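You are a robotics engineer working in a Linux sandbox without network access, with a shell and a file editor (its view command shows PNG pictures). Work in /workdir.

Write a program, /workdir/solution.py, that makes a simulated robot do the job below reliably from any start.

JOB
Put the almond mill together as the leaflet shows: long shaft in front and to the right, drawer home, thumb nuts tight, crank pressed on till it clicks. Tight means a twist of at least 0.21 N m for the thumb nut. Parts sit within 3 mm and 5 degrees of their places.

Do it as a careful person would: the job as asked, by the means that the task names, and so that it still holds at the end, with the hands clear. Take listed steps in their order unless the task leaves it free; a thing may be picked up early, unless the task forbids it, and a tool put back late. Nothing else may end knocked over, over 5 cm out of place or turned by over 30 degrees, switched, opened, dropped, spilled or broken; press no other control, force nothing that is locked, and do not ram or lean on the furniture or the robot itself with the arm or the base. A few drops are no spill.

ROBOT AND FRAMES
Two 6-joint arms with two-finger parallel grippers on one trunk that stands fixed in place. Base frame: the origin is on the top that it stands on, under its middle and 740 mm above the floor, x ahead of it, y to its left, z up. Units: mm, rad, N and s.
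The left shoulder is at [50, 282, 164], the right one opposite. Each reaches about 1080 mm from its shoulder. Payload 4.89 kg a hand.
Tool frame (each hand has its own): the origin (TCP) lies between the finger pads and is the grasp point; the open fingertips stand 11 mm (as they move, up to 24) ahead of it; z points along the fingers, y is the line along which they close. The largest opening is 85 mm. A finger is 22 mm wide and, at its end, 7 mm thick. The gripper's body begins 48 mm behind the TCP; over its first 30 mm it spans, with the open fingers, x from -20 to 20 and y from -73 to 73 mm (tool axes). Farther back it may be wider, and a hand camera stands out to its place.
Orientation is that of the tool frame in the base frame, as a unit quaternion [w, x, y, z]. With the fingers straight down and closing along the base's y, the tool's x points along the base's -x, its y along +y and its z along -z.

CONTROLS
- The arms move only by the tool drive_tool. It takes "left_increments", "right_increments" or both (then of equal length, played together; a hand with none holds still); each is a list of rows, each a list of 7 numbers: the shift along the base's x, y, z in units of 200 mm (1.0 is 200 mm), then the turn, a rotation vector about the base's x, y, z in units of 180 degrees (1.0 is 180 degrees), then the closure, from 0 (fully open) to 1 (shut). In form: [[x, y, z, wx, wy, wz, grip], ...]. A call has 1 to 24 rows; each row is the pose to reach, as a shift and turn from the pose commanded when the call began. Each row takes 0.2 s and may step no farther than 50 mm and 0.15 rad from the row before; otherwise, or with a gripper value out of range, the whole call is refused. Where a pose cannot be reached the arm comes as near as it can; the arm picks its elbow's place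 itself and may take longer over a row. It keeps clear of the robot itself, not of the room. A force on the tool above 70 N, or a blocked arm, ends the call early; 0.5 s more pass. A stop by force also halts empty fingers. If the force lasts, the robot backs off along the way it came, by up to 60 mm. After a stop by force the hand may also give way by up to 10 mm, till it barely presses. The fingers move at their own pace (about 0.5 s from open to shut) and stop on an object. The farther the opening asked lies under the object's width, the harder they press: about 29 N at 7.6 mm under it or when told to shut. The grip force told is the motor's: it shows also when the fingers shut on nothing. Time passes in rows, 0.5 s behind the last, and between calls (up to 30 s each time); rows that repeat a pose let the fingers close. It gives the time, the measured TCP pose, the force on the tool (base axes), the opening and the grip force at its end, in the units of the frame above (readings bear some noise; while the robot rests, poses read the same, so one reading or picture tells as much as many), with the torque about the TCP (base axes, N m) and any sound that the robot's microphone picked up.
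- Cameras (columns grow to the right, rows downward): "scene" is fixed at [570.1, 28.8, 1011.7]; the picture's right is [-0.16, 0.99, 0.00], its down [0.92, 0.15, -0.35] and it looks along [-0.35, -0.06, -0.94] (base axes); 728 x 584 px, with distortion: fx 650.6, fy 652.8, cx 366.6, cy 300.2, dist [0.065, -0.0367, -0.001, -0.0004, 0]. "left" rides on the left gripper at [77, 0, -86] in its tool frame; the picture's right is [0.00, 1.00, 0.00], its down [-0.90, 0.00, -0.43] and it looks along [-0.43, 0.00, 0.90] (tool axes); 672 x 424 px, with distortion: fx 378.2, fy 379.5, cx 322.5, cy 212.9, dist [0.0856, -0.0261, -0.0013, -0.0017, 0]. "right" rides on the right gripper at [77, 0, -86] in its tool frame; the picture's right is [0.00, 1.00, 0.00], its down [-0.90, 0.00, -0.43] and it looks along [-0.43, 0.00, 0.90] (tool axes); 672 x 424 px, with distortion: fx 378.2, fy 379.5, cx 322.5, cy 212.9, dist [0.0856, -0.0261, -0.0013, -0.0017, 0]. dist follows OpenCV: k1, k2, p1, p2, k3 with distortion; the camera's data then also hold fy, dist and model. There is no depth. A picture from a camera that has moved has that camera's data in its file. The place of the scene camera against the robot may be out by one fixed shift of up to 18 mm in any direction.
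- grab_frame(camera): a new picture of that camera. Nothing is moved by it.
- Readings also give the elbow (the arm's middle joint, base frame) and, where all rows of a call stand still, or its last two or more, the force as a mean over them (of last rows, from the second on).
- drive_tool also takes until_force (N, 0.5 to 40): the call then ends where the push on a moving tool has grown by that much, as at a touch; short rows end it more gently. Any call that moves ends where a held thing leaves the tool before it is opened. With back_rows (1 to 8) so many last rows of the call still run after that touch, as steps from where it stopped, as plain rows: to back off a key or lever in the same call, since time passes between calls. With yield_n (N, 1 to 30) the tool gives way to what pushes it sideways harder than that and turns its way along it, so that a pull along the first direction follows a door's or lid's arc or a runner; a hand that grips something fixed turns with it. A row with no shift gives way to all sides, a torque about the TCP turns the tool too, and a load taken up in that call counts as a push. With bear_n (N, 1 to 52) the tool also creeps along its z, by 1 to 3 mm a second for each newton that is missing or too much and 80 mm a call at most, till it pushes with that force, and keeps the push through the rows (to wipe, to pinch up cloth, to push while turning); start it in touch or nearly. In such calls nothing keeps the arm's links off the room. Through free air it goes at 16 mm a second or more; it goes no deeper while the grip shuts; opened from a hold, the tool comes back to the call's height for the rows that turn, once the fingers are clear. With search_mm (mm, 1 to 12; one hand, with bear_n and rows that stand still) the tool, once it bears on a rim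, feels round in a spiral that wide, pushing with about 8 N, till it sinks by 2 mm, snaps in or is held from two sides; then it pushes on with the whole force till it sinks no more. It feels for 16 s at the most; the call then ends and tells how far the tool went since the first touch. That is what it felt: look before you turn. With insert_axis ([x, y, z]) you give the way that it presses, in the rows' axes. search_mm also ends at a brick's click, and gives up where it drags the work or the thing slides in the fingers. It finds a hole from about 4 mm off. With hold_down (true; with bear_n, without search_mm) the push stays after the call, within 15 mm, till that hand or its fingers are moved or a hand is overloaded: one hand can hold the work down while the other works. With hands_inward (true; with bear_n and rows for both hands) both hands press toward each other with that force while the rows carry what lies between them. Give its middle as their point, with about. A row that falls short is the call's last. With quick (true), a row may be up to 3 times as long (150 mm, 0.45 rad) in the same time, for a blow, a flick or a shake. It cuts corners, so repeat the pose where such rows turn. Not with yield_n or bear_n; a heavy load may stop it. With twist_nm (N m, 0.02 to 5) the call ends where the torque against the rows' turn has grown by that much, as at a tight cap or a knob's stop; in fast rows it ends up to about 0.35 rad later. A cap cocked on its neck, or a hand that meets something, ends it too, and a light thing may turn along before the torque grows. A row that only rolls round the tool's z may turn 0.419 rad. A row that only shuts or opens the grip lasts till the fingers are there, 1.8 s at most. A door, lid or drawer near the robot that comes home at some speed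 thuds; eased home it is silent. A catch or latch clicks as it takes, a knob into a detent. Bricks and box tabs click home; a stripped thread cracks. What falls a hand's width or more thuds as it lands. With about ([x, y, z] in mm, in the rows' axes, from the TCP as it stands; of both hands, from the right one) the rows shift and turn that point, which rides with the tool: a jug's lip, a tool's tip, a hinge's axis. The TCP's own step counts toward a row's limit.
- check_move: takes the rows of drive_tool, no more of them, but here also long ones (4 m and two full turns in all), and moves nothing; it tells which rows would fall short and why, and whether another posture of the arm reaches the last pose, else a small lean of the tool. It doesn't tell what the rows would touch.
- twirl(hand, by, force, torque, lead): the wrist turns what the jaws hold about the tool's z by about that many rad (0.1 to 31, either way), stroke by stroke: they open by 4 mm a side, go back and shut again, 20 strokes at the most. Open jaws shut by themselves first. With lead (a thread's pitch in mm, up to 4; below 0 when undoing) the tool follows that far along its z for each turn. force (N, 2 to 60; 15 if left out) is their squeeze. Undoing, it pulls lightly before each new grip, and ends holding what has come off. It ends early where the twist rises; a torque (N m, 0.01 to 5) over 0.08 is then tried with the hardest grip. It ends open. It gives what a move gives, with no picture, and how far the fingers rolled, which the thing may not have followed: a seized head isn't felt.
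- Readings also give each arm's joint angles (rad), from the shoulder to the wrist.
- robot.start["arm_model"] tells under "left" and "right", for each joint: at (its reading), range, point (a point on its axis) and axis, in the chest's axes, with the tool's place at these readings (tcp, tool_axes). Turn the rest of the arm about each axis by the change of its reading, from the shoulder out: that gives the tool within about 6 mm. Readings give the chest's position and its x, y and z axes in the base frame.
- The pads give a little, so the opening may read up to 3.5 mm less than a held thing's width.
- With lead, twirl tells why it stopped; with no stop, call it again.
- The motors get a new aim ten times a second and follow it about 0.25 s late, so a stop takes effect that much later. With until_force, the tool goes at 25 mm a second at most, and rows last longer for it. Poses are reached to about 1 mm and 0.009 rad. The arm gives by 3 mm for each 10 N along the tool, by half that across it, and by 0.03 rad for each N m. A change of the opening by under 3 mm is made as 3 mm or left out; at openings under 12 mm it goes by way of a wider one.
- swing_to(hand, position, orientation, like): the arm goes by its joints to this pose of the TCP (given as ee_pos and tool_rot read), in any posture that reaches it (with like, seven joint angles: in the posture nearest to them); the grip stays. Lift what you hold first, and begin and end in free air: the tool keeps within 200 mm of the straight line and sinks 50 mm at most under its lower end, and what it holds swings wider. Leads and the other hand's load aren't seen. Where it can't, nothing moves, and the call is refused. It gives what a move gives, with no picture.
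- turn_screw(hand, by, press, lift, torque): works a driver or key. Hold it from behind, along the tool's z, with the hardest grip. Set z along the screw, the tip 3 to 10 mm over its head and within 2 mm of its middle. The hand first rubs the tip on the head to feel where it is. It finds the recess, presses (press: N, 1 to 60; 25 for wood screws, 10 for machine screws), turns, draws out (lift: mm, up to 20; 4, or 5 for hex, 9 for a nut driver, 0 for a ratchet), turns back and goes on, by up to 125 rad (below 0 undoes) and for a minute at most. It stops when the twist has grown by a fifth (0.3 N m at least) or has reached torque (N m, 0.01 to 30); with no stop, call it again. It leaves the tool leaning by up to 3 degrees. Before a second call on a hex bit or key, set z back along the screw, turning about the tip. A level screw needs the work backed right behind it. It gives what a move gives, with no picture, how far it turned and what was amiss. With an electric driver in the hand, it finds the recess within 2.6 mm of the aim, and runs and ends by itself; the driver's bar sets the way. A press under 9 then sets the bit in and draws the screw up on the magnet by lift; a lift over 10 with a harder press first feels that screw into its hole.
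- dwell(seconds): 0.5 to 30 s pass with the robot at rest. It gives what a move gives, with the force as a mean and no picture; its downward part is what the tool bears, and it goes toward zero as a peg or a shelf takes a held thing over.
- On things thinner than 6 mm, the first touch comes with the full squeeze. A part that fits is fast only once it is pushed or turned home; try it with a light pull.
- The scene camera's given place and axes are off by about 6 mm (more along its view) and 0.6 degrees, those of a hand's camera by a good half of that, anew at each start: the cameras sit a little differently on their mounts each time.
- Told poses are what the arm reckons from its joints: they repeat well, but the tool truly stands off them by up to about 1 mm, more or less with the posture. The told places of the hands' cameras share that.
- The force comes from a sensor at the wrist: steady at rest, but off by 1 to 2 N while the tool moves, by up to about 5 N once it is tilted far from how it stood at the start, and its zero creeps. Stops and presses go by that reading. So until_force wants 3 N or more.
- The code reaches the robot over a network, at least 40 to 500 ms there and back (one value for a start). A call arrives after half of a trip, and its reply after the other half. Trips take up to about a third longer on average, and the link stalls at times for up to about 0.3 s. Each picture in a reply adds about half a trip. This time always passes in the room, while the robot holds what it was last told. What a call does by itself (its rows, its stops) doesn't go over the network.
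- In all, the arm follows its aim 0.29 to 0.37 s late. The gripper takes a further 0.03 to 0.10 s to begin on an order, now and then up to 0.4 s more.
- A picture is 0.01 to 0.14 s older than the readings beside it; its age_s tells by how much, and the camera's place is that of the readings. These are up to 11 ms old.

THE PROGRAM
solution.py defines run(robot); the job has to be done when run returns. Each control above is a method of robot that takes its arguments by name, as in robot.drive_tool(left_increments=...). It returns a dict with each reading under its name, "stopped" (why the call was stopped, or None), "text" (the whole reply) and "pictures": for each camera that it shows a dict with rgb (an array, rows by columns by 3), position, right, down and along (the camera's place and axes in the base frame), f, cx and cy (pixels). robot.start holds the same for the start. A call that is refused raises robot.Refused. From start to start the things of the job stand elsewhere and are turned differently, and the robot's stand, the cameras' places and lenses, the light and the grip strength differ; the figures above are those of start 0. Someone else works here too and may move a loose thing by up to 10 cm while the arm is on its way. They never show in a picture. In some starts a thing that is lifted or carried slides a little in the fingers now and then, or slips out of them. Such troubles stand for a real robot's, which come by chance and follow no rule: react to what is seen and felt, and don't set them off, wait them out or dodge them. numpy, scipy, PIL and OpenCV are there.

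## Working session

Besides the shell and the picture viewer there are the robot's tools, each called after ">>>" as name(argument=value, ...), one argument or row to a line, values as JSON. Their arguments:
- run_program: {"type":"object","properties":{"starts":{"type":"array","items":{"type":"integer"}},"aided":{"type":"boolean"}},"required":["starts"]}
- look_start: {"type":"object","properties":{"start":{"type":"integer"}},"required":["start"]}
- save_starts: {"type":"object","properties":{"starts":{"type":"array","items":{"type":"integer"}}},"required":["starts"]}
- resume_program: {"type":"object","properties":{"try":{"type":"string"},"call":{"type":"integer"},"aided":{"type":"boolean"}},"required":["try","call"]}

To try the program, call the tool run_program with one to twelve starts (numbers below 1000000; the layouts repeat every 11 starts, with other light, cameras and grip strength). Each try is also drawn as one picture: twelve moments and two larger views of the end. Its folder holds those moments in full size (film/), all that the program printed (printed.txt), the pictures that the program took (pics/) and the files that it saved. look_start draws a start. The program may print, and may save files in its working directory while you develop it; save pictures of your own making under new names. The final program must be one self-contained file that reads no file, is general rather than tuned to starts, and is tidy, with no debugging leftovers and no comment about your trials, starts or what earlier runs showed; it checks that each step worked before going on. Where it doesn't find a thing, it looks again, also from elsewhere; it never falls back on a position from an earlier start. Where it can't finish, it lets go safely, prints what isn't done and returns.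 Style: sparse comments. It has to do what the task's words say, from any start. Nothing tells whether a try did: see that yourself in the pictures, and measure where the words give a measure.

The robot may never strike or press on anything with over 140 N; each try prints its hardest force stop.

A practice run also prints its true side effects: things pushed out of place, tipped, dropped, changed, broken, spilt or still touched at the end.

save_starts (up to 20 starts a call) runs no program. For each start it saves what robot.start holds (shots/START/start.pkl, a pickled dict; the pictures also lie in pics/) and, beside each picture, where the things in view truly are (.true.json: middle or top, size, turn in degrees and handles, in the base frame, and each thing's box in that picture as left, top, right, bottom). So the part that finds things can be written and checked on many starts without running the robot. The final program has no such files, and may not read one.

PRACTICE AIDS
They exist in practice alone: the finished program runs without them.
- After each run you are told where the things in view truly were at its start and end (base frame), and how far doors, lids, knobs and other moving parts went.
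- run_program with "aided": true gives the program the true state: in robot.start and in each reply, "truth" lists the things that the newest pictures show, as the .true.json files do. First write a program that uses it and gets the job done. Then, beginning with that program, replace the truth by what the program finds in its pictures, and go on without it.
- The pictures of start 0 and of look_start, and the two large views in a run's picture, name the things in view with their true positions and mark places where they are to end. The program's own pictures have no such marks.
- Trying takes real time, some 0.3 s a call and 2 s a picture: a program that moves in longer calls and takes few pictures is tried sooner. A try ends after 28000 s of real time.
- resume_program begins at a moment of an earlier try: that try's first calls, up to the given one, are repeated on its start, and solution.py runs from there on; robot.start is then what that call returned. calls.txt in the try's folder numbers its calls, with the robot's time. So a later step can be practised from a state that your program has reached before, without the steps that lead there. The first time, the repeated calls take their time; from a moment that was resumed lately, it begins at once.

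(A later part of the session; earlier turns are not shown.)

```bash
cd /workdir; cat src/e_motion.py src/f_plan.py
```

```text
# ---------------------------------------------------------------- moving

ROOM = np.array([[-280.0, -760.0, -2.5], [570.0, 760.0, 1500.0]])
KERBS = [(Shape([box('unseen', (-300, 600), (s * 520, s * 800), (0, 140)),
                 box('unseen', (330, 600), (s * 440, s * 800), (0, 290))]), np.eye(4)) for s in (-1, 1)]
LEVERS = np.array([500.0, 500.0, 420.0, 260.0, 260.0, 100.0])
MARGIN, LINK_MARGIN, ARM_MARGIN = 14.0, 6.0, 22.0
ROW_MM, ROW_RAD, ROWS = 40.0, 0.12, 24


class NoWay(Failed):
    """The arm cannot get there; it has not moved."""


class Lost(Failed):
    """A part is nowhere to be seen."""


def between(a, b, step):
    return np.linspace(a, b, int(np.abs(b - a) @ LEVERS / step) + 2)


def carried(width, part=None, hold=None):
    """Points on the gripper and its load, in the tool frame."""
    points = Gripper.at(width).points
    return np.r_[points, apply(hold, KINDS[part].points)] if part else points


class Space:
    """What one arm has to keep clear of: the room, the things, itself and the idle arm."""

    def __init__(self, side, things, idle_joints):
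        self.side = side
        self.idle, tools = links(next(s for s in INWARD if s != side), idle_joints)
        self.things = things + POST + KERBS + [(Gripper.at(OPEN).whole, tools[0])]

    def clearance(self, joints, points, more=()):
        """For each row of joint angles, how near the arm and these points of the tool come to anything."""
        arm, tools = links(self.side, joints)
        balls, radii = link_balls(arm[3:])
        tips = points @ tools[:, :3, :3].transpose(0, 2, 1) + tools[:, None, :3, 3]
        spots, sizes = np.concatenate([balls, tips], 1), np.r_[radii + LINK_MARGIN, np.zeros(len(points))]
        room = np.minimum(spots - ROOM[0], ROOM[1] - spots).min(2)
        for shape, pose in [*self.things, *more]:
            local = apply(inv(pose), spots)
            near = np.maximum(shape.low - local, local - shape.high).max(2) < sizes + 2 * MARGIN
            if near.any():
                room[near] = np.minimum(room[near], shape.distance(local[near]))
        wrist, wrist_radii = link_balls(arm[6:])
        arms = [(link_distance(link, balls) - radii).min(1) for link in self.idle]
        arms += [(link_distance(link, wrist) - wrist_radii).min(1) - 11 for link in arm[:3]]
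        arms += [link_distance(link, tips[:, ::4]).min(1) for link in arm[:6] + self.idle]
        return np.minimum((room - sizes).min(1), np.min(arms, 0) - ARM_MARGIN)

    def room(self, tools, points, more=()):
        """The least clearance over these tool poses; -inf where one is out of reach or the wrist would wind round."""
        joints = [reach(self.side, tool) for tool in tools]
        if any(q is None for q in joints) or np.abs(np.diff(joints, axis=0)).max(initial=0) > 2:
            return -np.inf
        return self.clearance(np.array(joints), points, more).min()


class Hand:
    """One arm: its readings, its camera's mount, and the part it holds with that part's pose in the tool frame."""

    def __init__(self, side):
        self.side, self.closure, self.mount = side, 0.0, np.eye(4)
        self.part = self.hold = self.span = None

    def read(self, reply):
        self.tool = shift(reply[self.side + '_ee_pos'])
        self.tool[:3, :3] = Rotation.from_quat(np.roll(reply[self.side + '_tool_rot'], -1)).as_matrix()
        self.joints = np.delete(np.array(reply[self.side + '_joint angles'], float), 2)
        self.width = float(reply[self.side + '_gripper_width'])
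        self.force = np.array(reply[self.side + '_contact_force'], float)
        self.torque = np.array(reply[self.side + '_wrist_torque'], float)

    def mirrored(self, point):
        """A point given for the left side, on this hand's side."""
        return np.array(point, float) * (1, -INWARD[self.side], 1)

    def parked(self, park):
        return shift(self.mirrored(park)) @ DOWN

    def body(self, own_view=False):
        gripper = Gripper.at(self.width)
        return [(arm_shape(self.side, self.joints), np.eye(4)), (gripper.fingers if own_view else gripper.whole, self.tool)]


class Cell:
    """The robot among the things it knows of."""

    def __init__(self, robot):
        self.robot, self.poses, self.done = robot, {}, []
        self.hands = [Hand(side) for side in INWARD]
        self.unseen = [(Shape([box('unseen', (250, 700), (-350, 350), (0, 270))]), np.eye(4))]
        self.barred, self.bench, self.retreat, self.origin = set(), None, None, None
        self.note(robot.start)

    def note(self, reply):
        for hand in self.hands:
            hand.read(reply)
            if hand.part:
                self.poses[hand.part] = hand.tool @ hand.hold
        return reply

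    def other(self, hand):
        return self.hands[hand is self.hands[0]]

    def things(self, *but):
        return [(KINDS[name].shape, pose) for name, pose in self.poses.items() if name not in but]

    def space(self, hand, *but):
        return Space(hand.side, self.things(hand.part, *but) + self.unseen, self.other(hand).joints)

    def view(self, hand=None):
        """A new picture from a hand's camera, or from the scene camera."""
        camera = hand.side if hand else 'scene'
        blockers = POST + [part for h in self.hands for part in h.body(h is hand)]
        return View(self.robot.grab_frame(camera=camera)['pictures'][camera], blockers, hand.mount if hand else np.eye(4))

    def drive(self, hand, poses, **options):
        """Takes the tool through these poses; returns why it was stopped, or None."""
        for first in range(0, len(poses), ROWS):
            rows = [[*((pose[:3, 3] - hand.tool[:3, 3]) / 200).tolist(), *(rotvec(pose @ inv(hand.tool)) / PI).tolist(),
                     hand.closure] for pose in poses[first:first + ROWS]]
            try:
                self.reply = self.note(self.robot.drive_tool(**{hand.side + '_increments': rows}, **options))
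            except self.robot.Refused as refusal:
                raise Failed(f'a move was refused: {refusal}') from refusal
            if hand.part and hand.width < 0.5 * hand.span:
                name, hand.part = hand.part, None
                raise Failed(f'the {name} slipped out of the hand')
            if self.reply['stopped']:
                return self.reply['stopped']
        return None

    def line(self, hand, goal, step=20.0, **options):
        far, angle = gap(hand.tool, goal)
        count = int(max(far / step, angle / ROW_RAD * ROW_MM / max(step, 20))) + 1
        return self.drive(hand, [blend(hand.tool, goal, (k + 1) / count) for k in range(count)], **options)

    def grip(self, hand, width):
        hand.closure = float(np.clip(1 - width / OPEN, 0, 1))
        self.drive(hand, [hand.tool])

    def route(self, hand, goal):
        """Joint angles through which the arm gets to the goal's with room to spare: two trees grow till they meet."""
        space, points = self.space(hand), carried(hand.width, hand.part, hand.hold)
        ends = np.array([hand.joints, goal])
        at_ends, end_tools = space.clearance(ends, points), links(hand.side, ends)[1]
        if space.clearance(goal, carried(hand.width))[0] < -1:
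            raise NoWay(f'the {hand.side} hand has no room there')

        def free(joints):
            away = norm(links(hand.side, joints)[1][:, None, :3, 3] - end_tools[:, :3, 3], axis=2)
            need = np.minimum((at_ends - 1 + 0.05 * np.maximum(away - 25, 0)).min(1), MARGIN)
            return space.clearance(joints, points) >= need

        def targets():
            yield goal
            for height, tool in product(range(30, 240, 30), end_tools):
                yield reach(hand.side, shift(height * Z) @ tool)
            rng = np.random.default_rng(0)
            for scatter in np.linspace(60, 300, 250):
                tool = tool_at(hand.side, ends[0] + np.clip(rng.uniform(-0.3, 1.3), 0, 1) * (goal - ends[0]))
                offset = scatter * rng.uniform(0.2, 1) * (0.6 * rng.normal(size=3) + 0.5 * Z)
                yield reach(hand.side, shift(offset) @ tool @ turn(rng.normal(size=3) * scatter / 1000))

        def grow(paths, target):
            path = min(paths, key=lambda p: norm((p[-1] - target) * LEVERS))
            way = between(path[-1], target, 12)
            blocked = np.flatnonzero(~free(way))
            if not len(blocked):
                paths.append(path + [target])
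                return paths[-1]
            if blocked[0] > 3:
                paths.append(path + [way[blocked[0] - 3]])
            return None

        trees = [[[end]] for end in ends]
        for target in targets():
            there, back = (grow(tree, target) for tree in trees) if target is not None else (None, None)
            if there and back:
                path, corners = there + back[-2::-1], [ends[0]]
                while len(path) > 1:
                    k = next(k for k in range(len(path) - 1, 0, -1) if k == 1 or free(between(path[0], path[k], 12)).all())
                    path = path[k:]
                    corners.append(path[0])
                return corners
        raise NoWay(f'the {hand.side} arm has no free way')

    def travel(self, hand, goal):
        joints = reach(hand.side, goal)
        if joints is None:
            raise NoWay(f'the {hand.side} arm cannot reach that far')
        corners, poses = self.route(hand, joints), []
        for a, b in zip(corners, corners[1:]):
            tools = links(hand.side, between(a, b, 3))[1]
            effort = np.cumsum([0] + [np.max(np.divide(gap(A, B), (ROW_MM, ROW_RAD))) for A, B in zip(tools, tools[1:])])
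            paces = np.r_[0.4, np.ones(int(effort[-1])), 0.4]
            poses += [tools[k] for k in np.searchsorted(effort, np.cumsum(paces) / paces.sum() * effort[-1] - 1e-9)]
        first, last = hand.tool[:3, 3] - tool_at(hand.side, corners[0])[:3, 3], goal[:3, 3] - poses[-1][:3, 3]
        poses = [shift(offset) @ pose for offset, pose in zip(np.linspace(first, last, len(poses)), poses)]
        stopped = self.drive(hand, poses)
        if stopped or gap(hand.tool, goal)[0] > 8:
            raise Failed(f'the {hand.side} arm was held up: {stopped}')


# ---------------------------------------------------------------- grasps and seats

THREAD, NUT_WIDTH, DRAWER_GAP = 7.0, 27.6, 19.5
BACK_OFF, LIFT, SPREAD, AMPLE, SCANT, SNUG = 60.0, 20.0, 14.0, 5.0, 1.0, 2.4
PARKS = ((330, 310, 330), (430, 400, 400), (350, 490, 440), (380, 180, 600))


class Grasp:
    """A pinch about a point of a part, from above but tilted about the closing line; the tips go depth past the point."""

    def __init__(self, point, closing, tilt, width, depth, cost=0.0):
        z = apply(turn(tilt * closing), -Z)
        self.tool = frame(point + (depth - fingertip(width)) * z, np.cross(closing, z), closing, z)
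        self.width, self.cost = width, cost + 2 * abs(tilt)


class Step:
    """How a part goes in. In the mill's frame: its home, the seats at which it is let go, and its hover
    offset from them. There each finger opens by play, and can hope for no more room than ample.
    Spare grasps only serve to move it on the table. It may spin about its axis, if it has one."""

    def __init__(self, home, seats, hover, grasps, play, ample=AMPLE, spare=(), base='mill', axis=None, skew=0.07, near=6.0):
        self.home, self.seats, self.hover, self.grasps, self.near = home, seats, hover, grasps, near
        self.play, self.ample, self.spare, self.base, self.axis, self.skew = play, ample, list(spare), base, axis, skew

    def takes(self, pose, slack=0.0):
        """Whether a pose in the mill's frame is home, give or take some slack."""
        if self.axis is None:
            angle = min(gap(pose, seat)[1] for seat in self.seats)
        else:
            angle = min(norm((pose - seat)[:3, :3] @ self.axis) for seat in self.seats)
        return gap(pose, self.home)[0] < SNUG + slack and angle < self.skew


def tilts(most, step=10):
    return np.radians(np.arange(-most, most + 1, step))


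def yaws(count):
    return [turn(2 * PI * k / count * Z) for k in range(count)]


def both(axis):
    return axis, -axis


def drawer_step():
    ends = [Grasp(np.array([x, y, 41.4]), c, t, 3.4, 14, abs(x) / 20) for x in (0, -15, 15) for y in (50.1, -50.1)
            for c in both(Y) for t in tilts(15, 5)]
    walls = [Grasp(point + 41.4 * Z, c, t, 3.4, 14) for point in (-39 * X, 39 * X, 50.1 * Y)
             for c in both(unit(point)) for t in tilts(45, 15)]
    return Step(shift((0, 0.4, FLOOR)), [shift((0, -DRAWER_GAP, FLOOR))], 130 * Z, ends, 4.5, 2.5, walls)


def roller_step(y, ends):
    home = shift((0, y, SHAFT_Z))
    return Step(home, [home @ yaw @ turn(t * X) for yaw in yaws(ends) for t in tilts(60, 20)], 48 * Z,
                [Grasp(0 * X, c, t, 49.8, -9) for c in both(X) for t in tilts(70)], 3, 2.2, axis=X)


def hopper_step():
    home = shift(WALL_TOP * Z)
    walls = [Grasp(s * 43.5 * Y + 49 * Z, c, t, 3, 4) for s in (-1, 1) for c in both(Y) for t in tilts(30, 15)]
    return Step(home, [home @ yaw for yaw in yaws(2)], 34 * Z,
                [Grasp(49 * Z, c, t, 56.2, 8) for c in both(X) for t in tilts(40)], 7, spare=walls)


def nut_grasp(closing, tilt=0.0):
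    return Grasp(12.5 * Z, closing, tilt, NUT_WIDTH, 3)


def nut_step(x):
    home = shift((x, 0, WALL_TOP + PLATE))
    return Step(home, [shift(THREAD * Z) @ home @ yaw for yaw in yaws(12)], 25 * Z,
                [nut_grasp(yaw[:3, 0], t) for yaw in yaws(24) for t in tilts(45, 15)], 5, axis=Z, skew=0.2, near=3)


def crank_step():
    """Held by the faces of its arm, so that the push does not rest on friction."""
    home = shift((90.3, -SLOT_Y, SHAFT_Z))
    arm = [Grasp(np.array([18.1, y, 0]), c, t, 5, 4.5 * np.cos(t) ** 2, (y - 23) / 2)
           for y in (23, 26, 30) for c in both(X) for t in tilts(50)]
    ends = [Grasp(np.array([x, y, 0]), c, t, width, 3, 1)
            for x, y, width in ((1, 0, 18), (42, 60.3, 16.6)) for c in both(Y) for t in tilts(40)]
    return Step(home, [home @ turn(t * X) for t in tilts(90, 15)], 28 * X, arm, 4, 4, ends, 'long roller', X)


def lid_step():
    home = shift((WALL_TOP + HOPPER_HEIGHT - 6) * Z)
    knob = [Grasp(27 * Z, yaw[:3, 0], t, 18.4, 6) for yaw in yaws(24) for t in tilts(60, 15)]
    board = [Grasp(np.array([0, y, 9]), c, t, 60.4, 3) for y in (-33, 33) for c in both(X) for t in tilts(40)]
    return Step(home, [home @ yaw for yaw in yaws(2)], 22 * Z, knob, 7, spare=board, base='hopper', near=3)


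STEPS = {'drawer': drawer_step(), 'long roller': roller_step(-SLOT_Y, 1), 'short roller': roller_step(SLOT_Y, 2),
         'hopper': hopper_step(), 'first nut': nut_step(-STUD_X), 'second nut': nut_step(STUD_X),
         'crank': crank_step(), 'lid': lid_step()}


def backed(tool):
    return [tool @ shift(-d * Z) for d in np.linspace(0, BACK_OFF, 4)]


def lean(tool):
    return np.arccos(np.clip(-tool[2, 2], -1, 1))


class Crew:
    """A working hand, with the other one parked."""

    def __init__(self, hand, idle, park, things):
        self.hand, self.idle, self.park, self.cost = hand, idle, idle.parked(park), 1.5 * (park != PARKS[0])
        self.space = Space(hand.side, things, reach(idle.side, self.park))

    def strain(self, pose):
        return self.cost + norm(pose[:2, 3] - shoulder(self.hand.side)[:2]) / 200


def all_crews(hands, things):
    return [Crew(hand, idle, park, things) for park in PARKS for hand, idle in (hands, hands[::-1])]


class Move:
    """A part's way from where it lies to a seat in the mill's frame, or else to a spot on the table."""

    def __init__(self, cost=np.inf, room=0.0, crew=None, grasp=None, seat=None, spot=None):
        self.cost, self.room, self.crew, self.grasp, self.seat, self.spot = cost, room, crew, grasp, seat, spot


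class Planner:
    """Chooses the hand, the grasp and the way for one part."""

    def __init__(self, name, poses, hands, bench, barred):
        self.name, self.kind, self.step, self.mill = name, KINDS[name], STEPS[name], poses['mill']
        self.things = [(KINDS[other].shape, pose) for other, pose in poses.items() if other != name]
        self.crews = all_crews(hands, self.things)
        self.bench, self.barred, self.rooms = bench, barred, {}

    def room_to_pick(self, crew, grasp, pose):
        tool = pose @ grasp.tool
        room = crew.space.room(backed(tool), carried(grasp.width + SPREAD), [(self.kind.shape, pose)])
        if room > SCANT:
            room = min(room, crew.space.room([tool, shift(LIFT * Z) @ tool], carried(grasp.width)))
        return min(room, AMPLE)

    def room_to_seat(self, crew, tool, width):
        key = crew, tuple(tool.round(2).ravel())
        if key not in self.rooms:
            points, placed = carried(width + 2 * self.step.play), self.mill @ tool
            room = crew.space.room([placed], points)
            if room > SCANT:
                way = [self.mill @ shift(share * self.step.hover) @ tool for share in np.linspace(0, 1, 6)]
                room = crew.space.room(way + backed(placed), points)
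            self.rooms[key] = room
        return self.rooms[key]

    def seating(self, crew, grasp, limit):
        """The best seat for a grasp among those that cost less than a limit, and its cost."""
        best = None
        for seat in sorted(self.step.seats, key=lambda s: lean(s @ grasp.tool)):
            cost = 2 * lean(seat @ grasp.tool)
            room = self.room_to_seat(crew, seat @ grasp.tool, grasp.width) if cost < limit else 0
            cost += 3 * max(self.step.ample - room, 0)
            if room > SCANT and cost < limit:
                best, limit = seat, cost
        return best, limit

    def ranked(self, grasps, crews, pose):
        pairs = [(grasp.cost + crew.strain(pose), crew, grasp) for crew in crews for grasp in grasps]
        return sorted((p for p in pairs if (p[1].hand, p[2]) not in self.barred), key=lambda p: p[0])

    def direct(self, pose, crews):
        best = Move()
        for cost, crew, grasp in self.ranked(self.step.grasps, crews, pose):
            if cost > best.cost - 1:
                break
            room = self.room_to_pick(crew, grasp, pose)
            cost += 2 * (AMPLE - room)
            seat, extra = self.seating(crew, grasp, best.cost - cost) if room > SCANT else (None, 0)
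            if seat is not None:
                best = Move(cost + extra, room, crew, grasp, seat)
        return best

    def spots(self, pose):
        """Resting poses on open parts of the table, the most open first."""
        grid = np.array(list(product(*(np.arange(low, high + 1, 20) for low, high in self.bench), [10])), float)
        room = np.min([shape.distance(apply(inv(at), grid)) for shape, at in self.things + POST] +
                      [norm((grid - shoulder(side))[:, :2], axis=1) - 150 for side in INWARD], axis=0)
        chosen = []
        for k in np.argsort(-room):
            if room[k] > self.kind.shape.radius and all(norm(grid[k] - c) > 50 for c in chosen):
                chosen.append(grid[k])
        centred = shift(-apply(pose, self.kind.shape.middle) * (1, 1, 0)) @ pose
        return [shift(c * (1, 1, 0)) @ yaw @ centred for c in chosen[:8] for yaw in yaws(8)]

    def detour(self, pose, least):
        """A move with more than the least room, to a spot from which the part goes in easily."""
        best, spots, easy = Move(), self.spots(pose), {}
        for cost, crew, grasp in self.ranked(self.step.grasps + self.step.spare, self.crews, pose):
            if cost > best.cost - 1:
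                break
            room = self.room_to_pick(crew, grasp, pose)
            cost += 2 * (AMPLE - room)
            for k, spot in enumerate(spots if room > least and cost < best.cost else ()):
                if easy.get(k, True) and self.room_to_pick(crew, grasp, spot) > room - 0.5:
                    easy[k] = easy.get(k) or self.direct(spot, self.crews[:2]).room > AMPLE / 2 + 0.3
                    if easy[k]:
                        best = Move(cost, room, crew, grasp, spot=spot)
                        break
        return best

    def plan(self, pose):
        direct = self.direct(pose, self.crews)
        detour = self.detour(pose, direct.room + SCANT) if direct.room < AMPLE / 2 else Move()
        if not (direct.crew or detour.crew):
            raise NoWay(f'no hand has room to take the {self.name}')
        return detour if detour.crew else direct
```

```bash
cd /workdir; cat src/g_look.py src/h_job.py
```

```text
# ---------------------------------------------------------------- looking for things

SURVEYS = ((((330, 190, 410), (170, 60, 0)), ((300, 200, 410), (240, 220, 0))),
           (((360, 130, 450), (100, 0, 0)), ((230, 230, 450), (300, 0, 0))))
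SWEEP = list(product((250, 70), (-110, 110, -280, 280), [20]))
SURE = 0.4


class Scout(Cell):
    """Finds the things with the hands' cameras."""

    def park(self, hand, pose=None):
        pose = hand.parked(PARKS[0]) if pose is None else pose
        if gap(hand.tool, pose)[0] > 20:
            self.travel(hand, pose)

    def vantages(self, hand, target, distance, leans, slant):
        """Tool poses in free air from which the hand's camera sees the target, the nearest first."""
        space, found = self.space(hand), []
        screens = POST + self.other(hand).body()
        for tilt, bearing in product(np.radians(leans), yaws(12)):
            eye = target + distance * apply(bearing @ turn(tilt * Y), Z)
            for roll in yaws(8):
                tool = aim(eye, target, apply(bearing @ roll, X)) @ inv(CAMERA)
                joints = reach(hand.side, tool) if lean(tool) < slant else None
                if joints is None or space.clearance(joints, carried(hand.width))[0] < MARGIN + 4:
                    continue
                if not any(shape.hides(apply(inv(pose), eye), apply(inv(pose), target[None]), -12)[0]
                           for shape, pose in screens + [(arm_shape(hand.side, joints), np.eye(4))]):
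                    found.append((norm((joints - hand.joints) * LEVERS), tool))
        return [tool for _, tool in sorted(found, key=lambda f: f[0])]

    def tour(self, hand, target, count, distance=270, leans=(10, 30, 50), slant=PI / 3):
        """Pictures of a target from unlike sides."""
        self.park(self.other(hand))
        tools, visited = self.vantages(hand, target, distance, leans, slant), []
        for _ in range(min(len(tools), count + 3)):
            tools.sort(key=lambda tool: -min([gap(tool, v)[1] for v in visited] + [1.6]))
            try:
                self.travel(hand, tools.pop(0))
            except Failed:
                continue
            visited.append(hand.tool)
            yield self.view(hand)
            if len(visited) == count:
                return

    def nearest_first(self, point):
        return sorted(self.hands, key=lambda hand: norm(point - shoulder(hand.side)))

    def looks(self, target, count):
        """Ever more pictures of a target, from one hand and then from the other."""
        views = []
        for hand in self.nearest_first(target):
            for view in self.tour(hand, target, count):
                views.append(view)
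                yield views

    def find_mill(self):
        shots = []
        for survey in SURVEYS:
            for eye, target in survey:
                for hand in self.hands:
                    self.travel(hand, aim(hand.mirrored(eye), hand.mirrored(target), -X) @ inv(CAMERA))
                shots += [(hand, self.view(hand)) for hand in self.hands]
            mill, support = search_mill([view for _, view in shots])
            log('mill', mill[:3, 3], support)
            if support > 0.25:
                self.poses['mill'] = mill
                return shots
        raise Failed('the mill was not found')

    def survey(self):
        shots = self.find_mill()
        views, mill = [view for _, view in shots], self.poses['mill']
        leaflet = search_leaflet(mill, views + [self.view()])
        if leaflet is None:
            self.unseen = [(Shape([box('unseen', (-330, 330), (150, 400), (0, 270))]), mill)]
        else:
            self.poses['leaflet'], self.unseen = leaflet, []
        for hand in self.hands:
            own = [view for h, view in shots if h is hand]
            own += self.tour(hand, apply(mill, 70 * Z), 3, 250, (15, 25), 0.3)
            hand.mount, self.poses['mill'] = calibrate(own, hand.tool, self.poses['mill'])
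            log('mount', hand.side, hand.mount[:3, 3], 'mill', self.poses['mill'][:3, 3])
            for view in own:
                view.camera = view.told @ hand.mount
        names = ('drawer', 'short roller', 'long roller', 'hopper', 'lid', 'roller rest', 'crank', 'first nut', 'second nut')
        for name in [name for name in names if not self.spot(name, views, AREA)]:
            if name in STEPS:
                self.find(name)
        self.tell_rollers()
        places = np.array([self.poses[name][:2, 3] for name in STEPS])
        self.bench = np.c_[places.min(0) + 35, places.max(0) - 25]

    def spot(self, name, views, area):
        """Searches these pictures for a loose thing; tells whether it was found."""
        kind = KINDS['short roller' if name == 'long roller' else name]
        pose, colour, support = search(kind, views, self.things(name), area)
        log('search', name, None if pose is None else (pose[:3, 3], round(np.degrees(rotvec(pose)[2]))), round(colour, 2), round(support, 2))
        if colour < 0.25 or support < 0.3:
            return False
        self.poses[name] = pose
        return True

    def find(self, name):
        """Looks for a loose part where it was last, then all over the table."""
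        last = [self.poses[name][:3, 3] * (1, 1, 0) + 20 * Z] if name in self.poses else []
        for target in np.array(last + SWEEP, float):
            for views in self.looks(target, 2):
                if len(views) > 1 and self.spot(name, views, [(c - 160, c + 160) for c in target[:2]]):
                    return
                if len(views) > 1 + 2 * len(last):
                    break
            last = []
        raise Lost(f'the {name} was not found')

    def tell_rollers(self):
        """Makes sure which of the loose rollers has the long shaft, and at which end."""
        names = [name for name in ('long roller', 'short roller') if name not in self.done]
        rollers = [self.poses.pop(name) for name in names]
        others = self.things()
        self.poses.update(zip(names, rollers))
        ends = [(k, roller @ yaw) for k, roller in enumerate(rollers) for yaw in yaws(2)]
        for views in self.looks(np.mean([roller[:3, 3] for roller in rollers], 0), 2):
            support = [long_shaft(pose, views, others + [(KINDS['short roller'].shape, r) for r in rollers]) for _, pose in ends]
            log('long ends', np.round(support, 2))
            if max(support) > SURE and max(support) > 1.8 * sorted(support)[-2]:
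                break
        else:
            raise Failed('the long shaft could not be told')
        k, self.poses['long roller'] = ends[int(np.argmax(support))]
        self.poses['short roller'] = rollers[1 - k]


# ---------------------------------------------------------------- the job

TRIES, TIGHT, SWING, STROKES, NUT_OPENING = 8, 0.25, 0.95, 50, 35.0


class Job(Scout):

    def open_at(self, hand, tool, width):
        """Goes to a pose with the narrower of the two openings, and then sets the new one."""
        if width < hand.width - 3:
            self.grip(hand, width)
        self.travel(hand, tool)
        if width > hand.width + 2:
            self.grip(hand, width)

    def release(self, hand, play):
        hand.part = None
        self.grip(hand, min(hand.width + 2 * play, OPEN))
        self.line(hand, hand.tool @ shift(-BACK_OFF * Z), 10)

    def touch(self, hand, tool, step, force):
        """Goes to a pose unless something is felt first; returns how far short the tool stopped."""
        way = unit(tool[:3, 3] - hand.tool[:3, 3])
        self.line(hand, tool, step, until_force=force)
        return (tool - hand.tool)[:3, 3] @ way

    def pick(self, name, move):
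        """Takes hold of a part; gives False if it does not lie where the move was planned for."""
        hand, grasp, planned = move.crew.hand, move.grasp, self.poses[name]
        self.park(move.crew.idle, move.crew.park)
        self.barred.add((hand, grasp))
        self.open_at(hand, backed(planned @ grasp.tool)[-1], grasp.width + SPREAD)
        pose, support = fit(KINDS[name].shape, planned, [self.view(hand)], self.things(name), (10, 10, 1, 1e-4, 1e-4, 0.2))
        log('close look', name, (pose - planned)[:3, 3], round(np.degrees(gap(pose, planned)[1]), 1), round(support, 2))
        if support < SURE:
            self.barred.clear()
            raise Failed(f'the {name} is not where it was')
        self.poses[name], tool = pose, pose @ grasp.tool
        if gap(tool, planned @ grasp.tool)[0] > 6 or gap(pose, planned)[1] > 0.1:
            self.barred.clear()
            return False
        self.line(hand, backed(tool)[-1])
        self.retreat = hand, hand.tool
        if self.touch(hand, tool, 4, 8) > 2 or gap(hand.tool, tool)[0] > 3:
            raise Failed(f'the hand did not get round the {name}')
        self.grip(hand, 0)
        held, support = fit(KINDS[name].shape, pose, [self.view(hand)], self.things(name), (4, 4, 0.4, 1e-4, 1e-4, 0.1), (14, 9, 5, 3, 2, 2))
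        log('grip', round(hand.width, 1), hand.force, (inv(hand.tool) @ held - inv(grasp.tool))[:3, 3], round(np.degrees(gap(held, pose)[1]), 1), round(support, 2))
        if abs(hand.width - grasp.width) > min(4, grasp.width / 2) or support < 0.3 or gap(held, pose)[0] > 5:
            self.grip(hand, grasp.width + SPREAD)
            raise Failed(f'the fingers missed the {name}')
        self.barred.clear()
        hand.part, hand.hold, hand.span = name, inv(hand.tool) @ held, hand.width
        self.origin, self.retreat = held, None
        self.line(hand, shift(LIFT * Z) @ hand.tool, 8)
        return True

    def check_hold(self, hand, view):
        """Follows the held part if it has slid in the fingers, which it likeliest does downward."""
        name, closing = hand.part, hand.tool[:3, 1]
        level = unit(np.cross(closing, Z))
        axes = frame(0 * Z, level, closing, np.cross(level, closing))
        fits = [fit(KINDS[name].shape, self.poses[name], [view], self.things(name), spread, spans, axes) for spread, spans in
                (((0.5, 0.5, 3, 0.02, 0.04, 0.01), (9, 5, 3, 2, 2)), ((6, 0.7, 8, 0.02, 0.3, 0.04), (22, 14, 9, 5, 3, 2, 2)))]
        pose, support = fits[int(fits[1][1] > fits[0][1] + 0.1)]
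        log('  held', *[(((inv(hand.tool) @ f[0]) - hand.hold)[:3, 3], np.degrees(rotvec(inv(hand.tool) @ f[0] @ inv(hand.hold))), round(float(f[1]), 2)) for f in fits])
        if support < 0.3:
            raise Failed(f'the {name} does not sit right in the fingers')
        if np.any(np.greater(gap(pose, self.poses[name]), (0.5, 0.008))):
            self.poses[name], hand.hold = pose, inv(hand.tool) @ pose

    def set_down(self, hand, spot):
        self.travel(hand, shift(LIFT * Z) @ spot @ inv(hand.hold))
        self.touch(hand, shift(-2 * Z) @ spot @ inv(hand.hold), 2, 5)
        self.release(hand, SPREAD / 2)

    def frame_of(self, name, views):
        """The mill's frame as it follows from the thing that a part sits on, seen in these pictures."""
        base, mill = STEPS[name].base, self.poses['mill']
        seen, support = fit(KINDS['mill'].shape, mill, views, self.things('mill'), (2, 2, 1, 0.003, 0.003, 0.006), (6, 3, 2, 2))
        log('  mill', (seen - mill)[:3, 3], round(support, 2))
        seen = seen if support > 0.3 else mill
        if base != 'mill':
            home = seen @ STEPS[base].home
            pose, support = fit(KINDS[base].shape, home, views, self.things(base), (1, 1, 0.5, 1e-4, 0.003, 0.008), (4, 3, 2, 2), seen)
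            log('  base', (inv(home) @ pose)[:3, 3], np.degrees(rotvec(inv(home) @ pose)), round(support, 2))
            seen = pose @ inv(STEPS[base].home) if support > 0.3 else seen
        return seen

    def line_up(self, hand, seat):
        """Hovers the held part over its seat, judged with both in one picture; returns the mill's frame."""
        for _ in range(4):
            view = self.view(hand)
            self.check_hold(hand, view)
            mill = self.frame_of(hand.part, [view])
            tool = mill @ shift(STEPS[hand.part].hover) @ seat @ inv(hand.hold)
            settled = gap(hand.tool @ hand.hold, tool @ hand.hold)[0] < 0.8
            if self.space(hand).room([tool, mill @ seat @ inv(hand.hold)], carried(hand.width)) < -1.5:
                raise Failed(f'the {hand.part} has slid too far in the fingers')
            self.line(hand, tool, 10)
            if settled:
                break
        return mill

    def feed(self, hand, goal, way):
        """Brings the held part to its goal by touch; returns how far short it stays."""
        tool = goal @ inv(hand.hold)
        far = gap(hand.tool, tool)[0]
        if self.touch(hand, shift(-4 * way) @ tool, max(2, far / 35), 6) < 1.5:
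            self.touch(hand, shift(3 * way) @ tool, 1, 5)
        return (tool - hand.tool)[:3, 3] @ way

    def feel_round(self, hand, goal, way, force):
        """Lets a part that is caught on a rim find its way in; returns how far short it stays."""
        self.drive(hand, [hand.tool] * 2, bear_n=force, search_mm=3, insert_axis=way.tolist())
        return (goal - hand.tool @ hand.hold)[:3, 3] @ way

    def press(self, hand, way):
        """Pushes in small steps, then eases off; tells whether the part clicked home."""
        start, slack = hand.tool, hand.force
        for pushed in np.arange(1.5, 18, 1.5):
            self.drive(hand, [shift(1.5 * way) @ hand.tool])
            push, gone = (slack - hand.force) @ way, (hand.tool - start)[:3, 3] @ way
            log('  press', pushed, round(push, 1), round(gone, 1), hand.force, hand.torque, hand.width, self.reply.get('heard'))
            clicked = any(word in str(self.reply.get('heard')) for word in ('snap', 'click'))
            if clicked or push > 35 or gone > 7:
                break
        self.drive(hand, [shift((gone - pushed) * way) @ hand.tool])
        return clicked

    def seat(self, hand, seat):
        name, step = hand.part, STEPS[hand.part]
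        self.travel(hand, self.poses['mill'] @ shift(step.hover) @ seat @ inv(hand.hold))
        for attempt in range(3):
            mill = self.line_up(hand, seat)
            goal, way = mill @ seat, -mill[:3, :3] @ unit(step.hover)
            self.retreat = hand, hand.tool
            short = self.feed(hand, goal, way)
            if short > 3:
                short = self.feel_round(hand, goal, way, 10)
            log('seat', name, 'short', round(short, 1), (inv(goal) @ hand.tool @ hand.hold)[:3, 3], hand.force)
            if short < step.near and (name != 'crank' or self.press(hand, way)):
                self.retreat = None
                self.release(hand, step.play)
                self.poses[name] = self.poses['mill'] @ seat
                return
            self.back_out()
        raise Failed(f'the {name} does not go in')

    def back_out(self):
        if self.retreat:
            (hand, tool), self.retreat = self.retreat, None
            self.line(hand, tool, 5)

    def choose(self, runs, width, *but):
        """Of several runs of tool poses, the one that leaves a hand the most room."""
        crews = all_crews(self.hands, self.things(*but))
        rated = [(2 * min(crew.space.room(backed(run[0]) + run, carried(width)), AMPLE), crew, run) for crew in crews for run in runs]
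        room, crew, run = max(rated, key=lambda r: r[0] - r[1].strain(r[2][0]) - gap(r[1].hand.tool, r[2][0])[0] / 200
                              - gap(r[1].hand.tool, r[2][0])[1] / 3)
        log('choose', crew.hand.side, room / 2)
        if room < 0:
            raise NoWay('no hand has room')
        self.park(crew.idle, crew.park)
        self.open_at(crew.hand, backed(run[0])[-1], width)
        self.retreat = crew.hand, crew.hand.tool
        return crew.hand, run

    def push_drawer(self):
        """Pushes the drawer home with shut fingers, by its back wall or by its knob."""
        drawer, home = self.poses['drawer'], self.poses['mill'] @ STEPS['drawer'].home
        runs = [[at @ Grasp(np.array([0, y, z]), c, 0, 0, 12).tool for at, y in ((drawer, touch - 9), (home, touch))]
                for touch, z in ((35.6, 41.4), (-84.8, 28)) for c in both(Y)]
        hand, (start, end) = self.choose(runs, 0, 'drawer')
        if self.touch(hand, start, 4, 6) > 2:
            raise Failed('the fingers did not get to the drawer')
        short = self.touch(hand, shift(6 * home[:3, 1]) @ end, 1.5, 5)
        log('drawer pushed', round(short, 1), hand.force)
        self.line(hand, shift(-5 * home[:3, 1]) @ hand.tool)
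        self.line(hand, shift(BACK_OFF * Z) @ hand.tool, 10)
        self.retreat, self.poses['drawer'] = None, home
        return hand

    def rolls(self, hand, angle):
        return [hand.tool @ turn(a * Z) for a in np.linspace(0, angle, int(abs(angle) / 0.4) + 2)[1:]]

    def regrip(self, hand, start):
        """Rolls back and takes a new grip on the nut, giving way to the side force of the last one."""
        pushed = hand.force
        self.grip(hand, NUT_OPENING)
        back = self.rolls(hand, rotvec(inv(hand.tool) @ start)[2])
        self.drive(hand, back + [shift(np.clip(0.1 * (pushed - hand.force), -1, 1) * (1, 1, 0)) @ back[-1]])
        self.grip(hand, 0)
        if abs(hand.width - NUT_WIDTH) > 4:
            self.grip(hand, NUT_OPENING)
            raise Failed('the fingers missed the nut')

    def pull_tight(self, hand):
        """Turns on in small steps, each read at rest; tells whether the twist got high enough."""
        slack, most = hand.torque, 0
        for _ in range(12):
            self.drive(hand, self.rolls(hand, 0.05))
            most = max(most, (slack - hand.torque) @ hand.tool[:3, 2])
            log('  pull', round((slack - hand.torque) @ hand.tool[:3, 2], 2), hand.force)
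            if most > 1.25 * TIGHT:
                break
        return most > TIGHT

    def tighten(self, name):
        """Runs a nut down in strokes that keep the fingers clear of the hopper, then pulls it tight."""
        home = self.poses['mill'] @ STEPS[name].home
        sweeps = [[home @ nut_grasp(c).tool @ turn(a * Z) for a in (0, -SWING, SWING)] for c in both(Y)]
        hand, (tool, *_) = self.choose(sweeps, NUT_OPENING, name)
        tool = self.frame_of(name, [self.view(hand)]) @ inv(self.poses['mill']) @ tool
        self.line(hand, backed(tool)[-1])
        if self.touch(hand, tool, 4, 8) > 2:
            raise Failed(f'the hand did not get round the {name}')
        stiff = False
        for _ in range(STROKES):
            self.regrip(hand, tool @ turn(-SWING * Z))
            if stiff and self.pull_tight(hand):
                self.grip(hand, NUT_OPENING)
                self.back_out()
                self.poses[name] = home
                return hand
            slack = hand.torque
            stiff = not stiff and (self.drive(hand, self.rolls(hand, 2 * SWING), twist_nm=TIGHT / 2) is not None
                                   or (slack - hand.torque) @ tool[:3, 2] > TIGHT / 2)
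            log('  stroke', stiff, round(hand.width, 1), round((slack - hand.torque) @ tool[:3, 2], 2), hand.force, (inv(tool) @ hand.tool)[:3, 3])
        self.grip(hand, NUT_OPENING)
        raise Failed(f'the {name} does not get tight')

    def fasten(self, name):
        """What a part needs after it is let go; returns the hand that did it, if any."""
        if name == 'drawer':
            return self.push_drawer()
        return self.tighten(name) if 'nut' in name else None

    def measure(self, name, views):
        """Where a part that has been put in sits in the mill's frame, and the support for that."""
        guess, axis = inv(self.poses['mill']) @ self.poses[name], STEPS[name].axis
        mill = fit(KINDS['mill'].shape, self.poses['mill'], views, self.things('mill'), (2, 2, 1, 0.003, 0.003, 0.006), (6, 3, 2, 2))[0]
        swings = np.arange(0, 2 * PI, PI / 12) if name == 'crank' else [0]
        spread = np.r_[3, 3, 1, 0.05 - 0.0499 * (axis if axis is not None and name != 'crank' else np.zeros(3))]
        fits = [fit(KINDS[name].shape, mill @ guess @ turn(a * X), views, self.things(name), spread, (9, 5, 3, 2, 2), mill) for a in swings]
        pose, support = max(fits, key=lambda f: f[1])
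        return inv(mill) @ pose, support

    def sits_right(self, name, hand):
        """Checks a part from where the hand stands, and in doubt from other sides."""
        first = [self.view(hand)]
        for more in chain([[]], self.looks(apply(self.poses[name], KINDS[name].shape.middle), 2)):
            pose, support = self.measure(name, first + more)
            log('check', name, (pose - STEPS[name].home)[:3, 3], np.degrees(rotvec(inv(self.poses[name]) @ self.poses['mill'] @ pose)), round(support, 2))
            if support > SURE and STEPS[name].takes(pose):
                return True
            if support > SURE and len(more) > 1:
                self.poses[name] = self.poses['mill'] @ pose
                return False
        raise Failed(f'the {name} is not in its place')

    def is_in(self, name):
        step = STEPS[name]
        return step.takes(inv(self.poses['mill']) @ self.poses[name], gap(step.seats[0], step.home)[0])

    def bring(self, name):
        """One move of a part toward its seat; returns the hand that made it."""
        move = Planner(name, self.poses, self.hands, self.bench, self.barred).plan(self.poses[name])
        hand = move.crew.hand
        log('plan', name, hand.side, move.crew.park[:3, 3], 'room', round(move.room, 1), 'tilt', round(np.degrees(lean(move.grasp.tool))),
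            'spot' if move.seat is None else round(np.degrees(lean(move.seat @ move.grasp.tool))))
        if self.pick(name, move):
            if move.seat is None:
                self.set_down(hand, move.spot)
                self.poses[name] = move.spot
            else:
                self.seat(hand, move.seat)
        return hand

    def let_go(self):
        """Draws back from whatever was begun, and sets a held part down where it came from."""
        self.back_out()
        for hand in self.hands:
            if hand.part:
                self.set_down(hand, self.origin)

    def install(self, name):
        hand = self.hands[0]
        for _ in range(TRIES):
            try:
                if not self.is_in(name):
                    hand = self.bring(name)
                if self.is_in(name):
                    hand = self.fasten(name) or hand
                    if self.sits_right(name, hand):
                        self.done.append(name)
                        return
            except Failed as trouble:
                print(f'Trying again: {trouble}.')
                self.let_go()
                if not self.is_in(name):
                    self.find(name)
                    if name == 'long roller':
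                        self.tell_rollers()
        raise Failed(f'the {name} could not be put in')

    def leave(self):
        """Lets go of whatever is held and takes both hands clear."""
        for act, *details in [(self.let_go,)] + [(self.park, hand) for hand in self.hands]:
            try:
                act(*details)
            except Failed as trouble:
                print(f'While leaving: {trouble}.')


def run(robot):
    job = Job(robot)
    try:
        job.survey()
        for name in STEPS:
            job.install(name)
    except Failed as trouble:
        print(f'Stopped: {trouble}.')
    job.leave()
    missing = [name for name in STEPS if name not in job.done]
    print(f'Not done: {", ".join(missing)}.' if missing else 'The almond mill is together.')
```

```bash
cd /workdir; cat dev/harness.py dev/build.py dev/replay.py dev/shots.py dev/trouble.py dev/mock.py; ls; ls dev; cat solution.py
```

```text
import sys,pickle,os; sys.path.insert(0,'/workdir/dev')
import numpy as np
np.set_printoptions(precision=2,suppress=True,linewidth=170,legacy='1.25')
import prog
from prog import *
class Spy:
    """counts calls, keeps pictures"""
    def __init__(s,robot,n=0): s.r=robot; s.n=n; s.start=robot.start; s.Refused=robot.Refused; s.last=robot.start; s.shots=[]; s.keys=set(robot.start)|{'stopped','text','pictures','fingers rolled','strokes'}
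    def __getattr__(s,k):
        f=getattr(s.r,k)
        def g(**a):
            s.n+=1; r=f(**a)
            if k=='grab_frame': s.shots.append((a['camera'],r['pictures'][a['camera']],{k:v for k,v in s.last.items() if k!='pictures'},s.n))
            elif 'left_ee_pos' in r: s.last=r
            if r.get('stopped') and 'as much as was asked' not in r['stopped']: prog.log(f'  [{s.n}] {k} stopped:',r['stopped'])
            extra={x:r[x] for x in r if x not in s.keys and 'mean' not in x and 'allow' not in x and 'stopped in row' not in x}
            if extra and k!='grab_frame': prog.log(f'  [{s.n}] extra',extra)
            return r
        return g
LOG=[]
def quiet(job):
    def log(*w):
        t=f'{job.robot.n:4d} '+' '.join(str(x) for x in w); LOG.append(t); open('log.txt','a').write(t+'\n')
    prog.log=log
def save(job,tag):
    pickle.dump(dict(n=job.robot.n,extra={k:v for k,v in job.__dict__.items() if k in('poses','unseen','done','bench','origin','seated')},hands=[h.__dict__ for h in job.hands]),open(f'state_{tag}.pkl','wb')); prog.log('== state',tag,'call',job.robot.n,'t',job.robot.last.get('time_s'))
def load(robot,run,tag):
    import glob
    d=pickle.load(open(glob.glob(f'/workdir/runs/{run}*/state_{tag}.pkl')[0],'rb'))
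    job=Job(Spy(robot,d['n'])); job.__dict__.update(d['extra'])
    for h,x in zip(job.hands,d['hands']): h.__dict__.update(x)
    job.note(robot.start); return job
def finish(job): pickle.dump(job.robot.shots,open('log.pkl','wb'))

def steps(job,names):
    quiet(job)
    try:
        for name in names:
            job.install(name); save(job,name.replace(' ','_'))
    finally: finish(job)
def start_no():
    return int(os.getcwd().split('start')[-1].split('_')[0])

def full(robot):
    import traceback
    spy=Spy(robot); box=[]
    init=Job.__init__; inst=Job.install; surv=Job.survey
    def i(self,r): init(self,r); box.append(self); quiet(self)
    def ins(self,name): inst(self,name); save(self,name.replace(' ','_'))
    def sv(self): surv(self); save(self,'survey')
    Job.__init__,Job.install,Job.survey=i,ins,sv
    def pr(*a): print(*a); prog.log('PRINT',*a)
    prog.print=pr
    try: prog.run(spy)
    finally: finish(box[0])
import glob,sys
src=''.join(open(f).read() for f in sorted(glob.glob('/workdir/src/*.py')))
open('/workdir/dev/prog.py','w').write(src.rstrip('\n')+'\n')
import sys; sys.path.insert(0,'/workdir/dev')
from shots import *
def state(run,tag,n):
    import glob
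    d=pickle.load(open(glob.glob(f'/workdir/runs/{run}*/state_{tag}.pkl')[0],'rb')); sh=shots(run)
    class R: pass
    r=R(); r.start=sh[n][2]; job=Job(r); job.__dict__.update(d['extra'])
    for h,x in zip(job.hands,d['hands']): h.mount=x['mount']
    return job,sh
def view_of(job,s):
    job.note(s[2]); hand=next((h for h in job.hands if h.side==s[0]),None)
    return View(s[1],POST+[p for h in job.hands for p in h.body(h is hand)],hand.mount if hand else np.eye(4))
def nearest(job,hand,q,pts,but=()):
    arm,T=links(hand.side,q); out=[]; named=[(n,KINDS[n].shape,p) for n,p in job.poses.items() if n not in but]+[(f'post{i}',*p) for i,p in enumerate(POST)]+[('kerb',*k) for k in KERBS]
    for k,l in enumerate(arm[3:],3):
        b,r=link_balls([l]); out+=[((s.distance(apply(inv(p),b[0]))-r).min(),f'link{k}',n) for n,s,p in named]
    P=apply(T[0],pts)
    for n,s,p in named:
        D=s.distance(apply(inv(p),P)); out.append((D.min(),f'tool{pts[D.argmin()].round()}',n))
    w,wr=link_balls(arm[6:])
    out+=[(link_distance(l,P[None]).min()-22,'tool',f'own{k}') for k,l in enumerate(arm[:6])]+[((link_distance(l,w)-wr).min()-33,'wrist',f'own{k}') for k,l in enumerate(arm[:3])]
    return [(round(float(d),1),a,b) for d,a,b in sorted(out)[:3]]
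import sys; sys.path.insert(0,'/workdir/dev')
from harness import *
from PIL import Image, ImageDraw
from mont import mont
def shots(run): return {s[3]:s for s in pickle.load(open(__import__('glob').glob(f'/workdir/runs/{run}*/log.pkl')[0],'rb'))}
def lab(s):
    im=Image.fromarray(s[1]['rgb']); ImageDraw.Draw(im).text((3,3),f'{s[3]} {s[0]}',fill=(255,255,0)); return im
if __name__=='__main__':
    ims=[]
    for a in sys.argv[2:]:
        run,ks=a.split(':'); sh=shots(run); ims+=[lab(sh[min(sh,key=lambda n:abs(n-int(k)))]) for k in ks.split(',')]
    mont(ims,'/tmp/a.png',**eval(sys.argv[1]))
import sys,glob,re
run=sys.argv[1]; pat=sys.argv[2] if len(sys.argv)>2 else 'PRINT Try'; B=int(sys.argv[3]) if len(sys.argv)>3 else 3; A=int(sys.argv[4]) if len(sys.argv)>4 else 1
for f in sorted(glob.glob(f'/workdir/runs/{run}*/log.txt')):
    L=[l.rstrip() for l in open(f) if not re.search(r'  mill|  base|stroke|pull|first touch|torque grew',l)]
    L=[re.sub(r'array|np.float\d+','',re.sub(r' +',' ',l)).replace('the commanded pose is now the measured one','')[:170] for l in L]
    last=-1
    for i,l in enumerate(L):
        if re.search(pat,l):
            if last<0: print('##',f.split('/')[-2])
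            if i-B>last+1 and last>=0: print('  ..')
            for j in range(max(i-B,last+1),min(i+A+1,len(L))): print(L[j]); last=j
import sys; sys.path.insert(0,'/workdir/dev')
from data import *
class Mock:
    Refused=RuntimeError
    def __init__(s,start):
        s.start=pickle.load(open(f'/workdir/shots/{start}/start.pkl','rb')); s.r={k:v for k,v in s.start.items() if k not in('pictures','truth')}; s.r['stopped']=None; s.rows=0; s.calls=0
    def drive_tool(s,**a):
        s.calls+=1
        for h in INWARD:
            rows=a.get(h+'_increments')
            if not rows: continue
            assert len(rows)<=24
            T0=tool_of(s.r,h); P=T0
            for r in rows:
                T=turn(np.array(r[3:6])*PI)@T0; T[:3,3]=T0[:3,3]+200*np.array(r[:3]); d,an=gap(P,T); assert d<=50 and an<=.15,(d,an); P=T; s.rows+=1
            q=reach(h,P); s.r=dict(s.r); s.r[h+'_ee_pos']=P[:3,3]; s.r[h+'_tool_rot']=np.roll(Rotation.from_matrix(P[:3,:3]).as_quat(),1); s.r[h+'_joint angles']=np.insert(q,2,0); s.r[h+'_gripper_width']=max(85*(1-rows[-1][6]),3)
        return s.r
MILLS=pickle.load(open('/workdir/dev/mills.pkl','rb'))
def world(s):
    T=truth(s); T['first nut']=T.pop('nut 1'); T['second nut']=T.pop('nut 2'); T['mill']=MILLS[s%11]; return T
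_w=world
def world(s):
    T=_w(s)
    if 'leaflet' not in T: T['leaflet']=shift((-172,0,0))@turn(PI/2*Z)
    return T
dev
pics
runs
shots
solution.py
src
start0
__pycache__
build.py
bundle.py
data.py
exp1.py
exp_crank.py
harness.py
kin.py
mills.pkl
mock.py
models.py
mont.py
plan_all.py
plan_crank.py
prog.py
replay.py
shape.py
shots.py
t_detect.py
trouble.py
util.py
import sys; sys.path.insert(0,'/workdir/dev')
from harness import full
def run(robot):
    full(robot)
```

```bash
cd /workdir; python3 dev/trouble.py 026 'left the tool' 3 3 | cut -c1-200 | head -120; ls runs | tail -15; ls runs/026_start25* | head -30
```

```text
## 026_start22
 96 plan hopper right [330. 310. 330.] room 5.0 tilt 0 0
 100 close look hopper [0.26 0.43 0.83] 0.0 0.8
 104 grip 55.9 [-1. -0.3 5.5] [-0.35 -0.58 0.36] 0.1 0.78
 106 [106] drive_tool stopped: stopped in row 4 (right hand): the held thing left the tool; 
 106 PRINT Trying again: the hopper slipped out of the hand.
 110 search hopper (([ 62.12, -165.08, 0. ]), 105) 0.67 0.84
 110 plan hopper right [330. 310. 330.] room 5.0 tilt 0 0
## 026_start24
 96 plan hopper left [ 330. -310. 330.] room 5.0 tilt 0 0
 101 close look hopper [ 0.94 -0.19 0.18] 0.0 0.81
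 105 grip 55.9 [ 0.7 0.4 -0.1] [-0.66 2.38 -0.09] 0.0 0.77
 107 [107] drive_tool stopped: stopped in row 18 (left hand): the held thing left the tool; 
 107 [107] extra {'heard': 'thud'}
 107 PRINT Trying again: the hopper slipped out of the hand.
 111 search hopper (([277.93, 132.3 , 0. ]), 171) 0.63 0.5
  ..
 400 plan crank right [330. 310. 330.] room 3.1 tilt 40 70
 403 close look crank [-0.17 1.14 -0.18] 0.3 0.85
 407 grip 5.7 [1. 0. 1.7] [-0.49 -0.33 -0.01] 0.2 0.74
 409 [409] drive_tool stopped: stopped in row 6 (right hand): the held thing left the tool; 
 409 PRINT Trying again: the crank slipped out of the hand.
 413 search crank (([ 70.71, -203.03, 9. ]), -128) 0.6 0.63
 413 plan crank right [330. 310. 330.] room 4.6 tilt 30 60
## 026_start25
 115 plan first nut right [330. 310. 330.] room 5.0 tilt 15 15
 118 close look first nut [-0.06 -0.42 -1.21] 0.0 0.72
 122 grip 28.0 [ 0. -0.6 1.7] [-0.37 -0.21 -0.35] 0.0 0.59
 124 [124] drive_tool stopped: stopped in row 4 (right hand): the held thing left the tool; 
 124 PRINT Trying again: the first nut slipped out of the hand.
 128 search first nut (([189.64, -75.97, -0. ]), 0) 0.83 0.73
 128 plan first nut right [330. 310. 330.] room 5.0 tilt 15 15
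 131 close look first nut [ 0.33 0.23 -0.97] 0.0 0.67
 135 grip 27.3 [-0.4 0.1 1.2] [-0.75 -0.02 0.79] 0.0 0.62
 137 [137] drive_tool stopped: stopped in row 4 (right hand): the held thing left the tool; 
 137 PRINT Trying again: the first nut slipped out of the hand.
 142 search first nut (([163.15, -52.28, 0. ]), 0) 0.56 0.35
 142 plan first nut right [330. 310. 330.] room 5.0 tilt 30 30
## 026_start27
 232 plan second nut right [330. 310. 330.] room 5.0 tilt 0 0
 236 close look second nut [0.26 0.79 0.93] 0.0 0.81
 240 grip 28.0 [-0.3 0.2 1.1] [-0.66 0.26 0.3 ] 0.0 0.79
 242 [242] drive_tool stopped: stopped in row 1 (right hand): the held thing left the tool; 
 242 PRINT Trying again: the second nut slipped out of the hand.
 246 search second nut (([ 127.47, -162.14, 0. ]), 0) 0.61 0.63
 246 plan second nut right [330. 310. 330.] room 5.0 tilt 0 0
  ..
 629 plan lid left [ 330. -310. 330.] room 5.0 tilt 15 15
 633 close look lid [ 2.93 1.12 -1.25] 0.4 0.68
 637 grip 19.5 [-0.8 -0.5 0.1] [-0.23 -0.15 0.55] 0.0 0.59
 639 [639] drive_tool stopped: stopped in row 5 (left hand): the held thing left the tool; 
 639 PRINT Trying again: the lid slipped out of the hand.
 644 search lid (([ 26.29, 219.96, -0. ]), 167) 0.64 0.81
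 644 plan lid left [ 330. -310. 330.] room 5.0 tilt 15 15
## 026_start28
 253 plan second nut right [330. 310. 330.] room 5.0 tilt 0 0
 257 close look second nut [-0.64 3.28 0.17] 0.0 0.77
 261 grip 28.1 [-0.1 0.3 0.2] [ 0.32 -0.31 -0.29] 0.0 0.75
 263 [263] drive_tool stopped: stopped in row 17 (right hand): the held thing left the tool; 
 263 [263] extra {'heard': 'thud'}
 263 PRINT Trying again: the second nut slipped out of the hand.
 267 search second nut (([ 108.32, -115.03, -0. ]), 0) 0.5 0.57
## 026_start30
 445 held (([-0.55, 1.15, 0.66]), ([-0.83, -2.16, 0.83]), 0.37) (([-2.55, 0.64, 2.4 ]), ([-0.03, -9.5 , 0.26]), 0.38)
 447 held (([-0.48, 1.96, 1.2 ]), ([-0.38, -1.33, 0.54]), 0.46) (([-8.78, 2.28, 11.6 ]), ([ 0.59, -14.8 , 0.18]), 0.36)
 449 held (([-0.02, 0.09, 0.12]), ([-0. , 0.63, 0.37]), 0.43) (([1.89, 3.67, 3.85]), ([-1.26, -1.56, 1.21]), 0.46)
 451 [451] drive_tool stopped: stopped in row 10 (left hand): the held thing left the tool; 
 451 PRINT Trying again: the lid slipped out of the hand.
 456 search lid None 0 0
 460 search lid None 0 0
## 026_start32
 430 [430] extra {'hardest press of base, trunk or arm so far': '68 N'}
 431 grip 19.6 [ 1. -0.9 0.2] [ 0.05 -0.93 0.45] 0.0 0.73
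 432 [432] extra {'hardest press of base, trunk or arm so far': '68 N'}
 433 [433] drive_tool stopped: stopped in row 5 (left hand): the held thing left the tool; 
 433 [433] extra {'hardest press of base, trunk or arm so far': '68 N'}
 433 PRINT Trying again: the lid slipped out of the hand.
 434 [434] extra {'hardest press of base, trunk or arm so far': '68 N'}
022_start4
023_start4
024_start4
025_start0
026_start22
026_start23
026_start24
026_start25
026_start26
026_start27
026_start28
026_start29
026_start30
026_start31
026_start32
calls.txt
film
film.png
log.pkl
log.txt
pics
printed.txt
solution.py
state_drawer.pkl
state_hopper.pkl
state_long_roller.pkl
state_short_roller.pkl
state_survey.pkl
```

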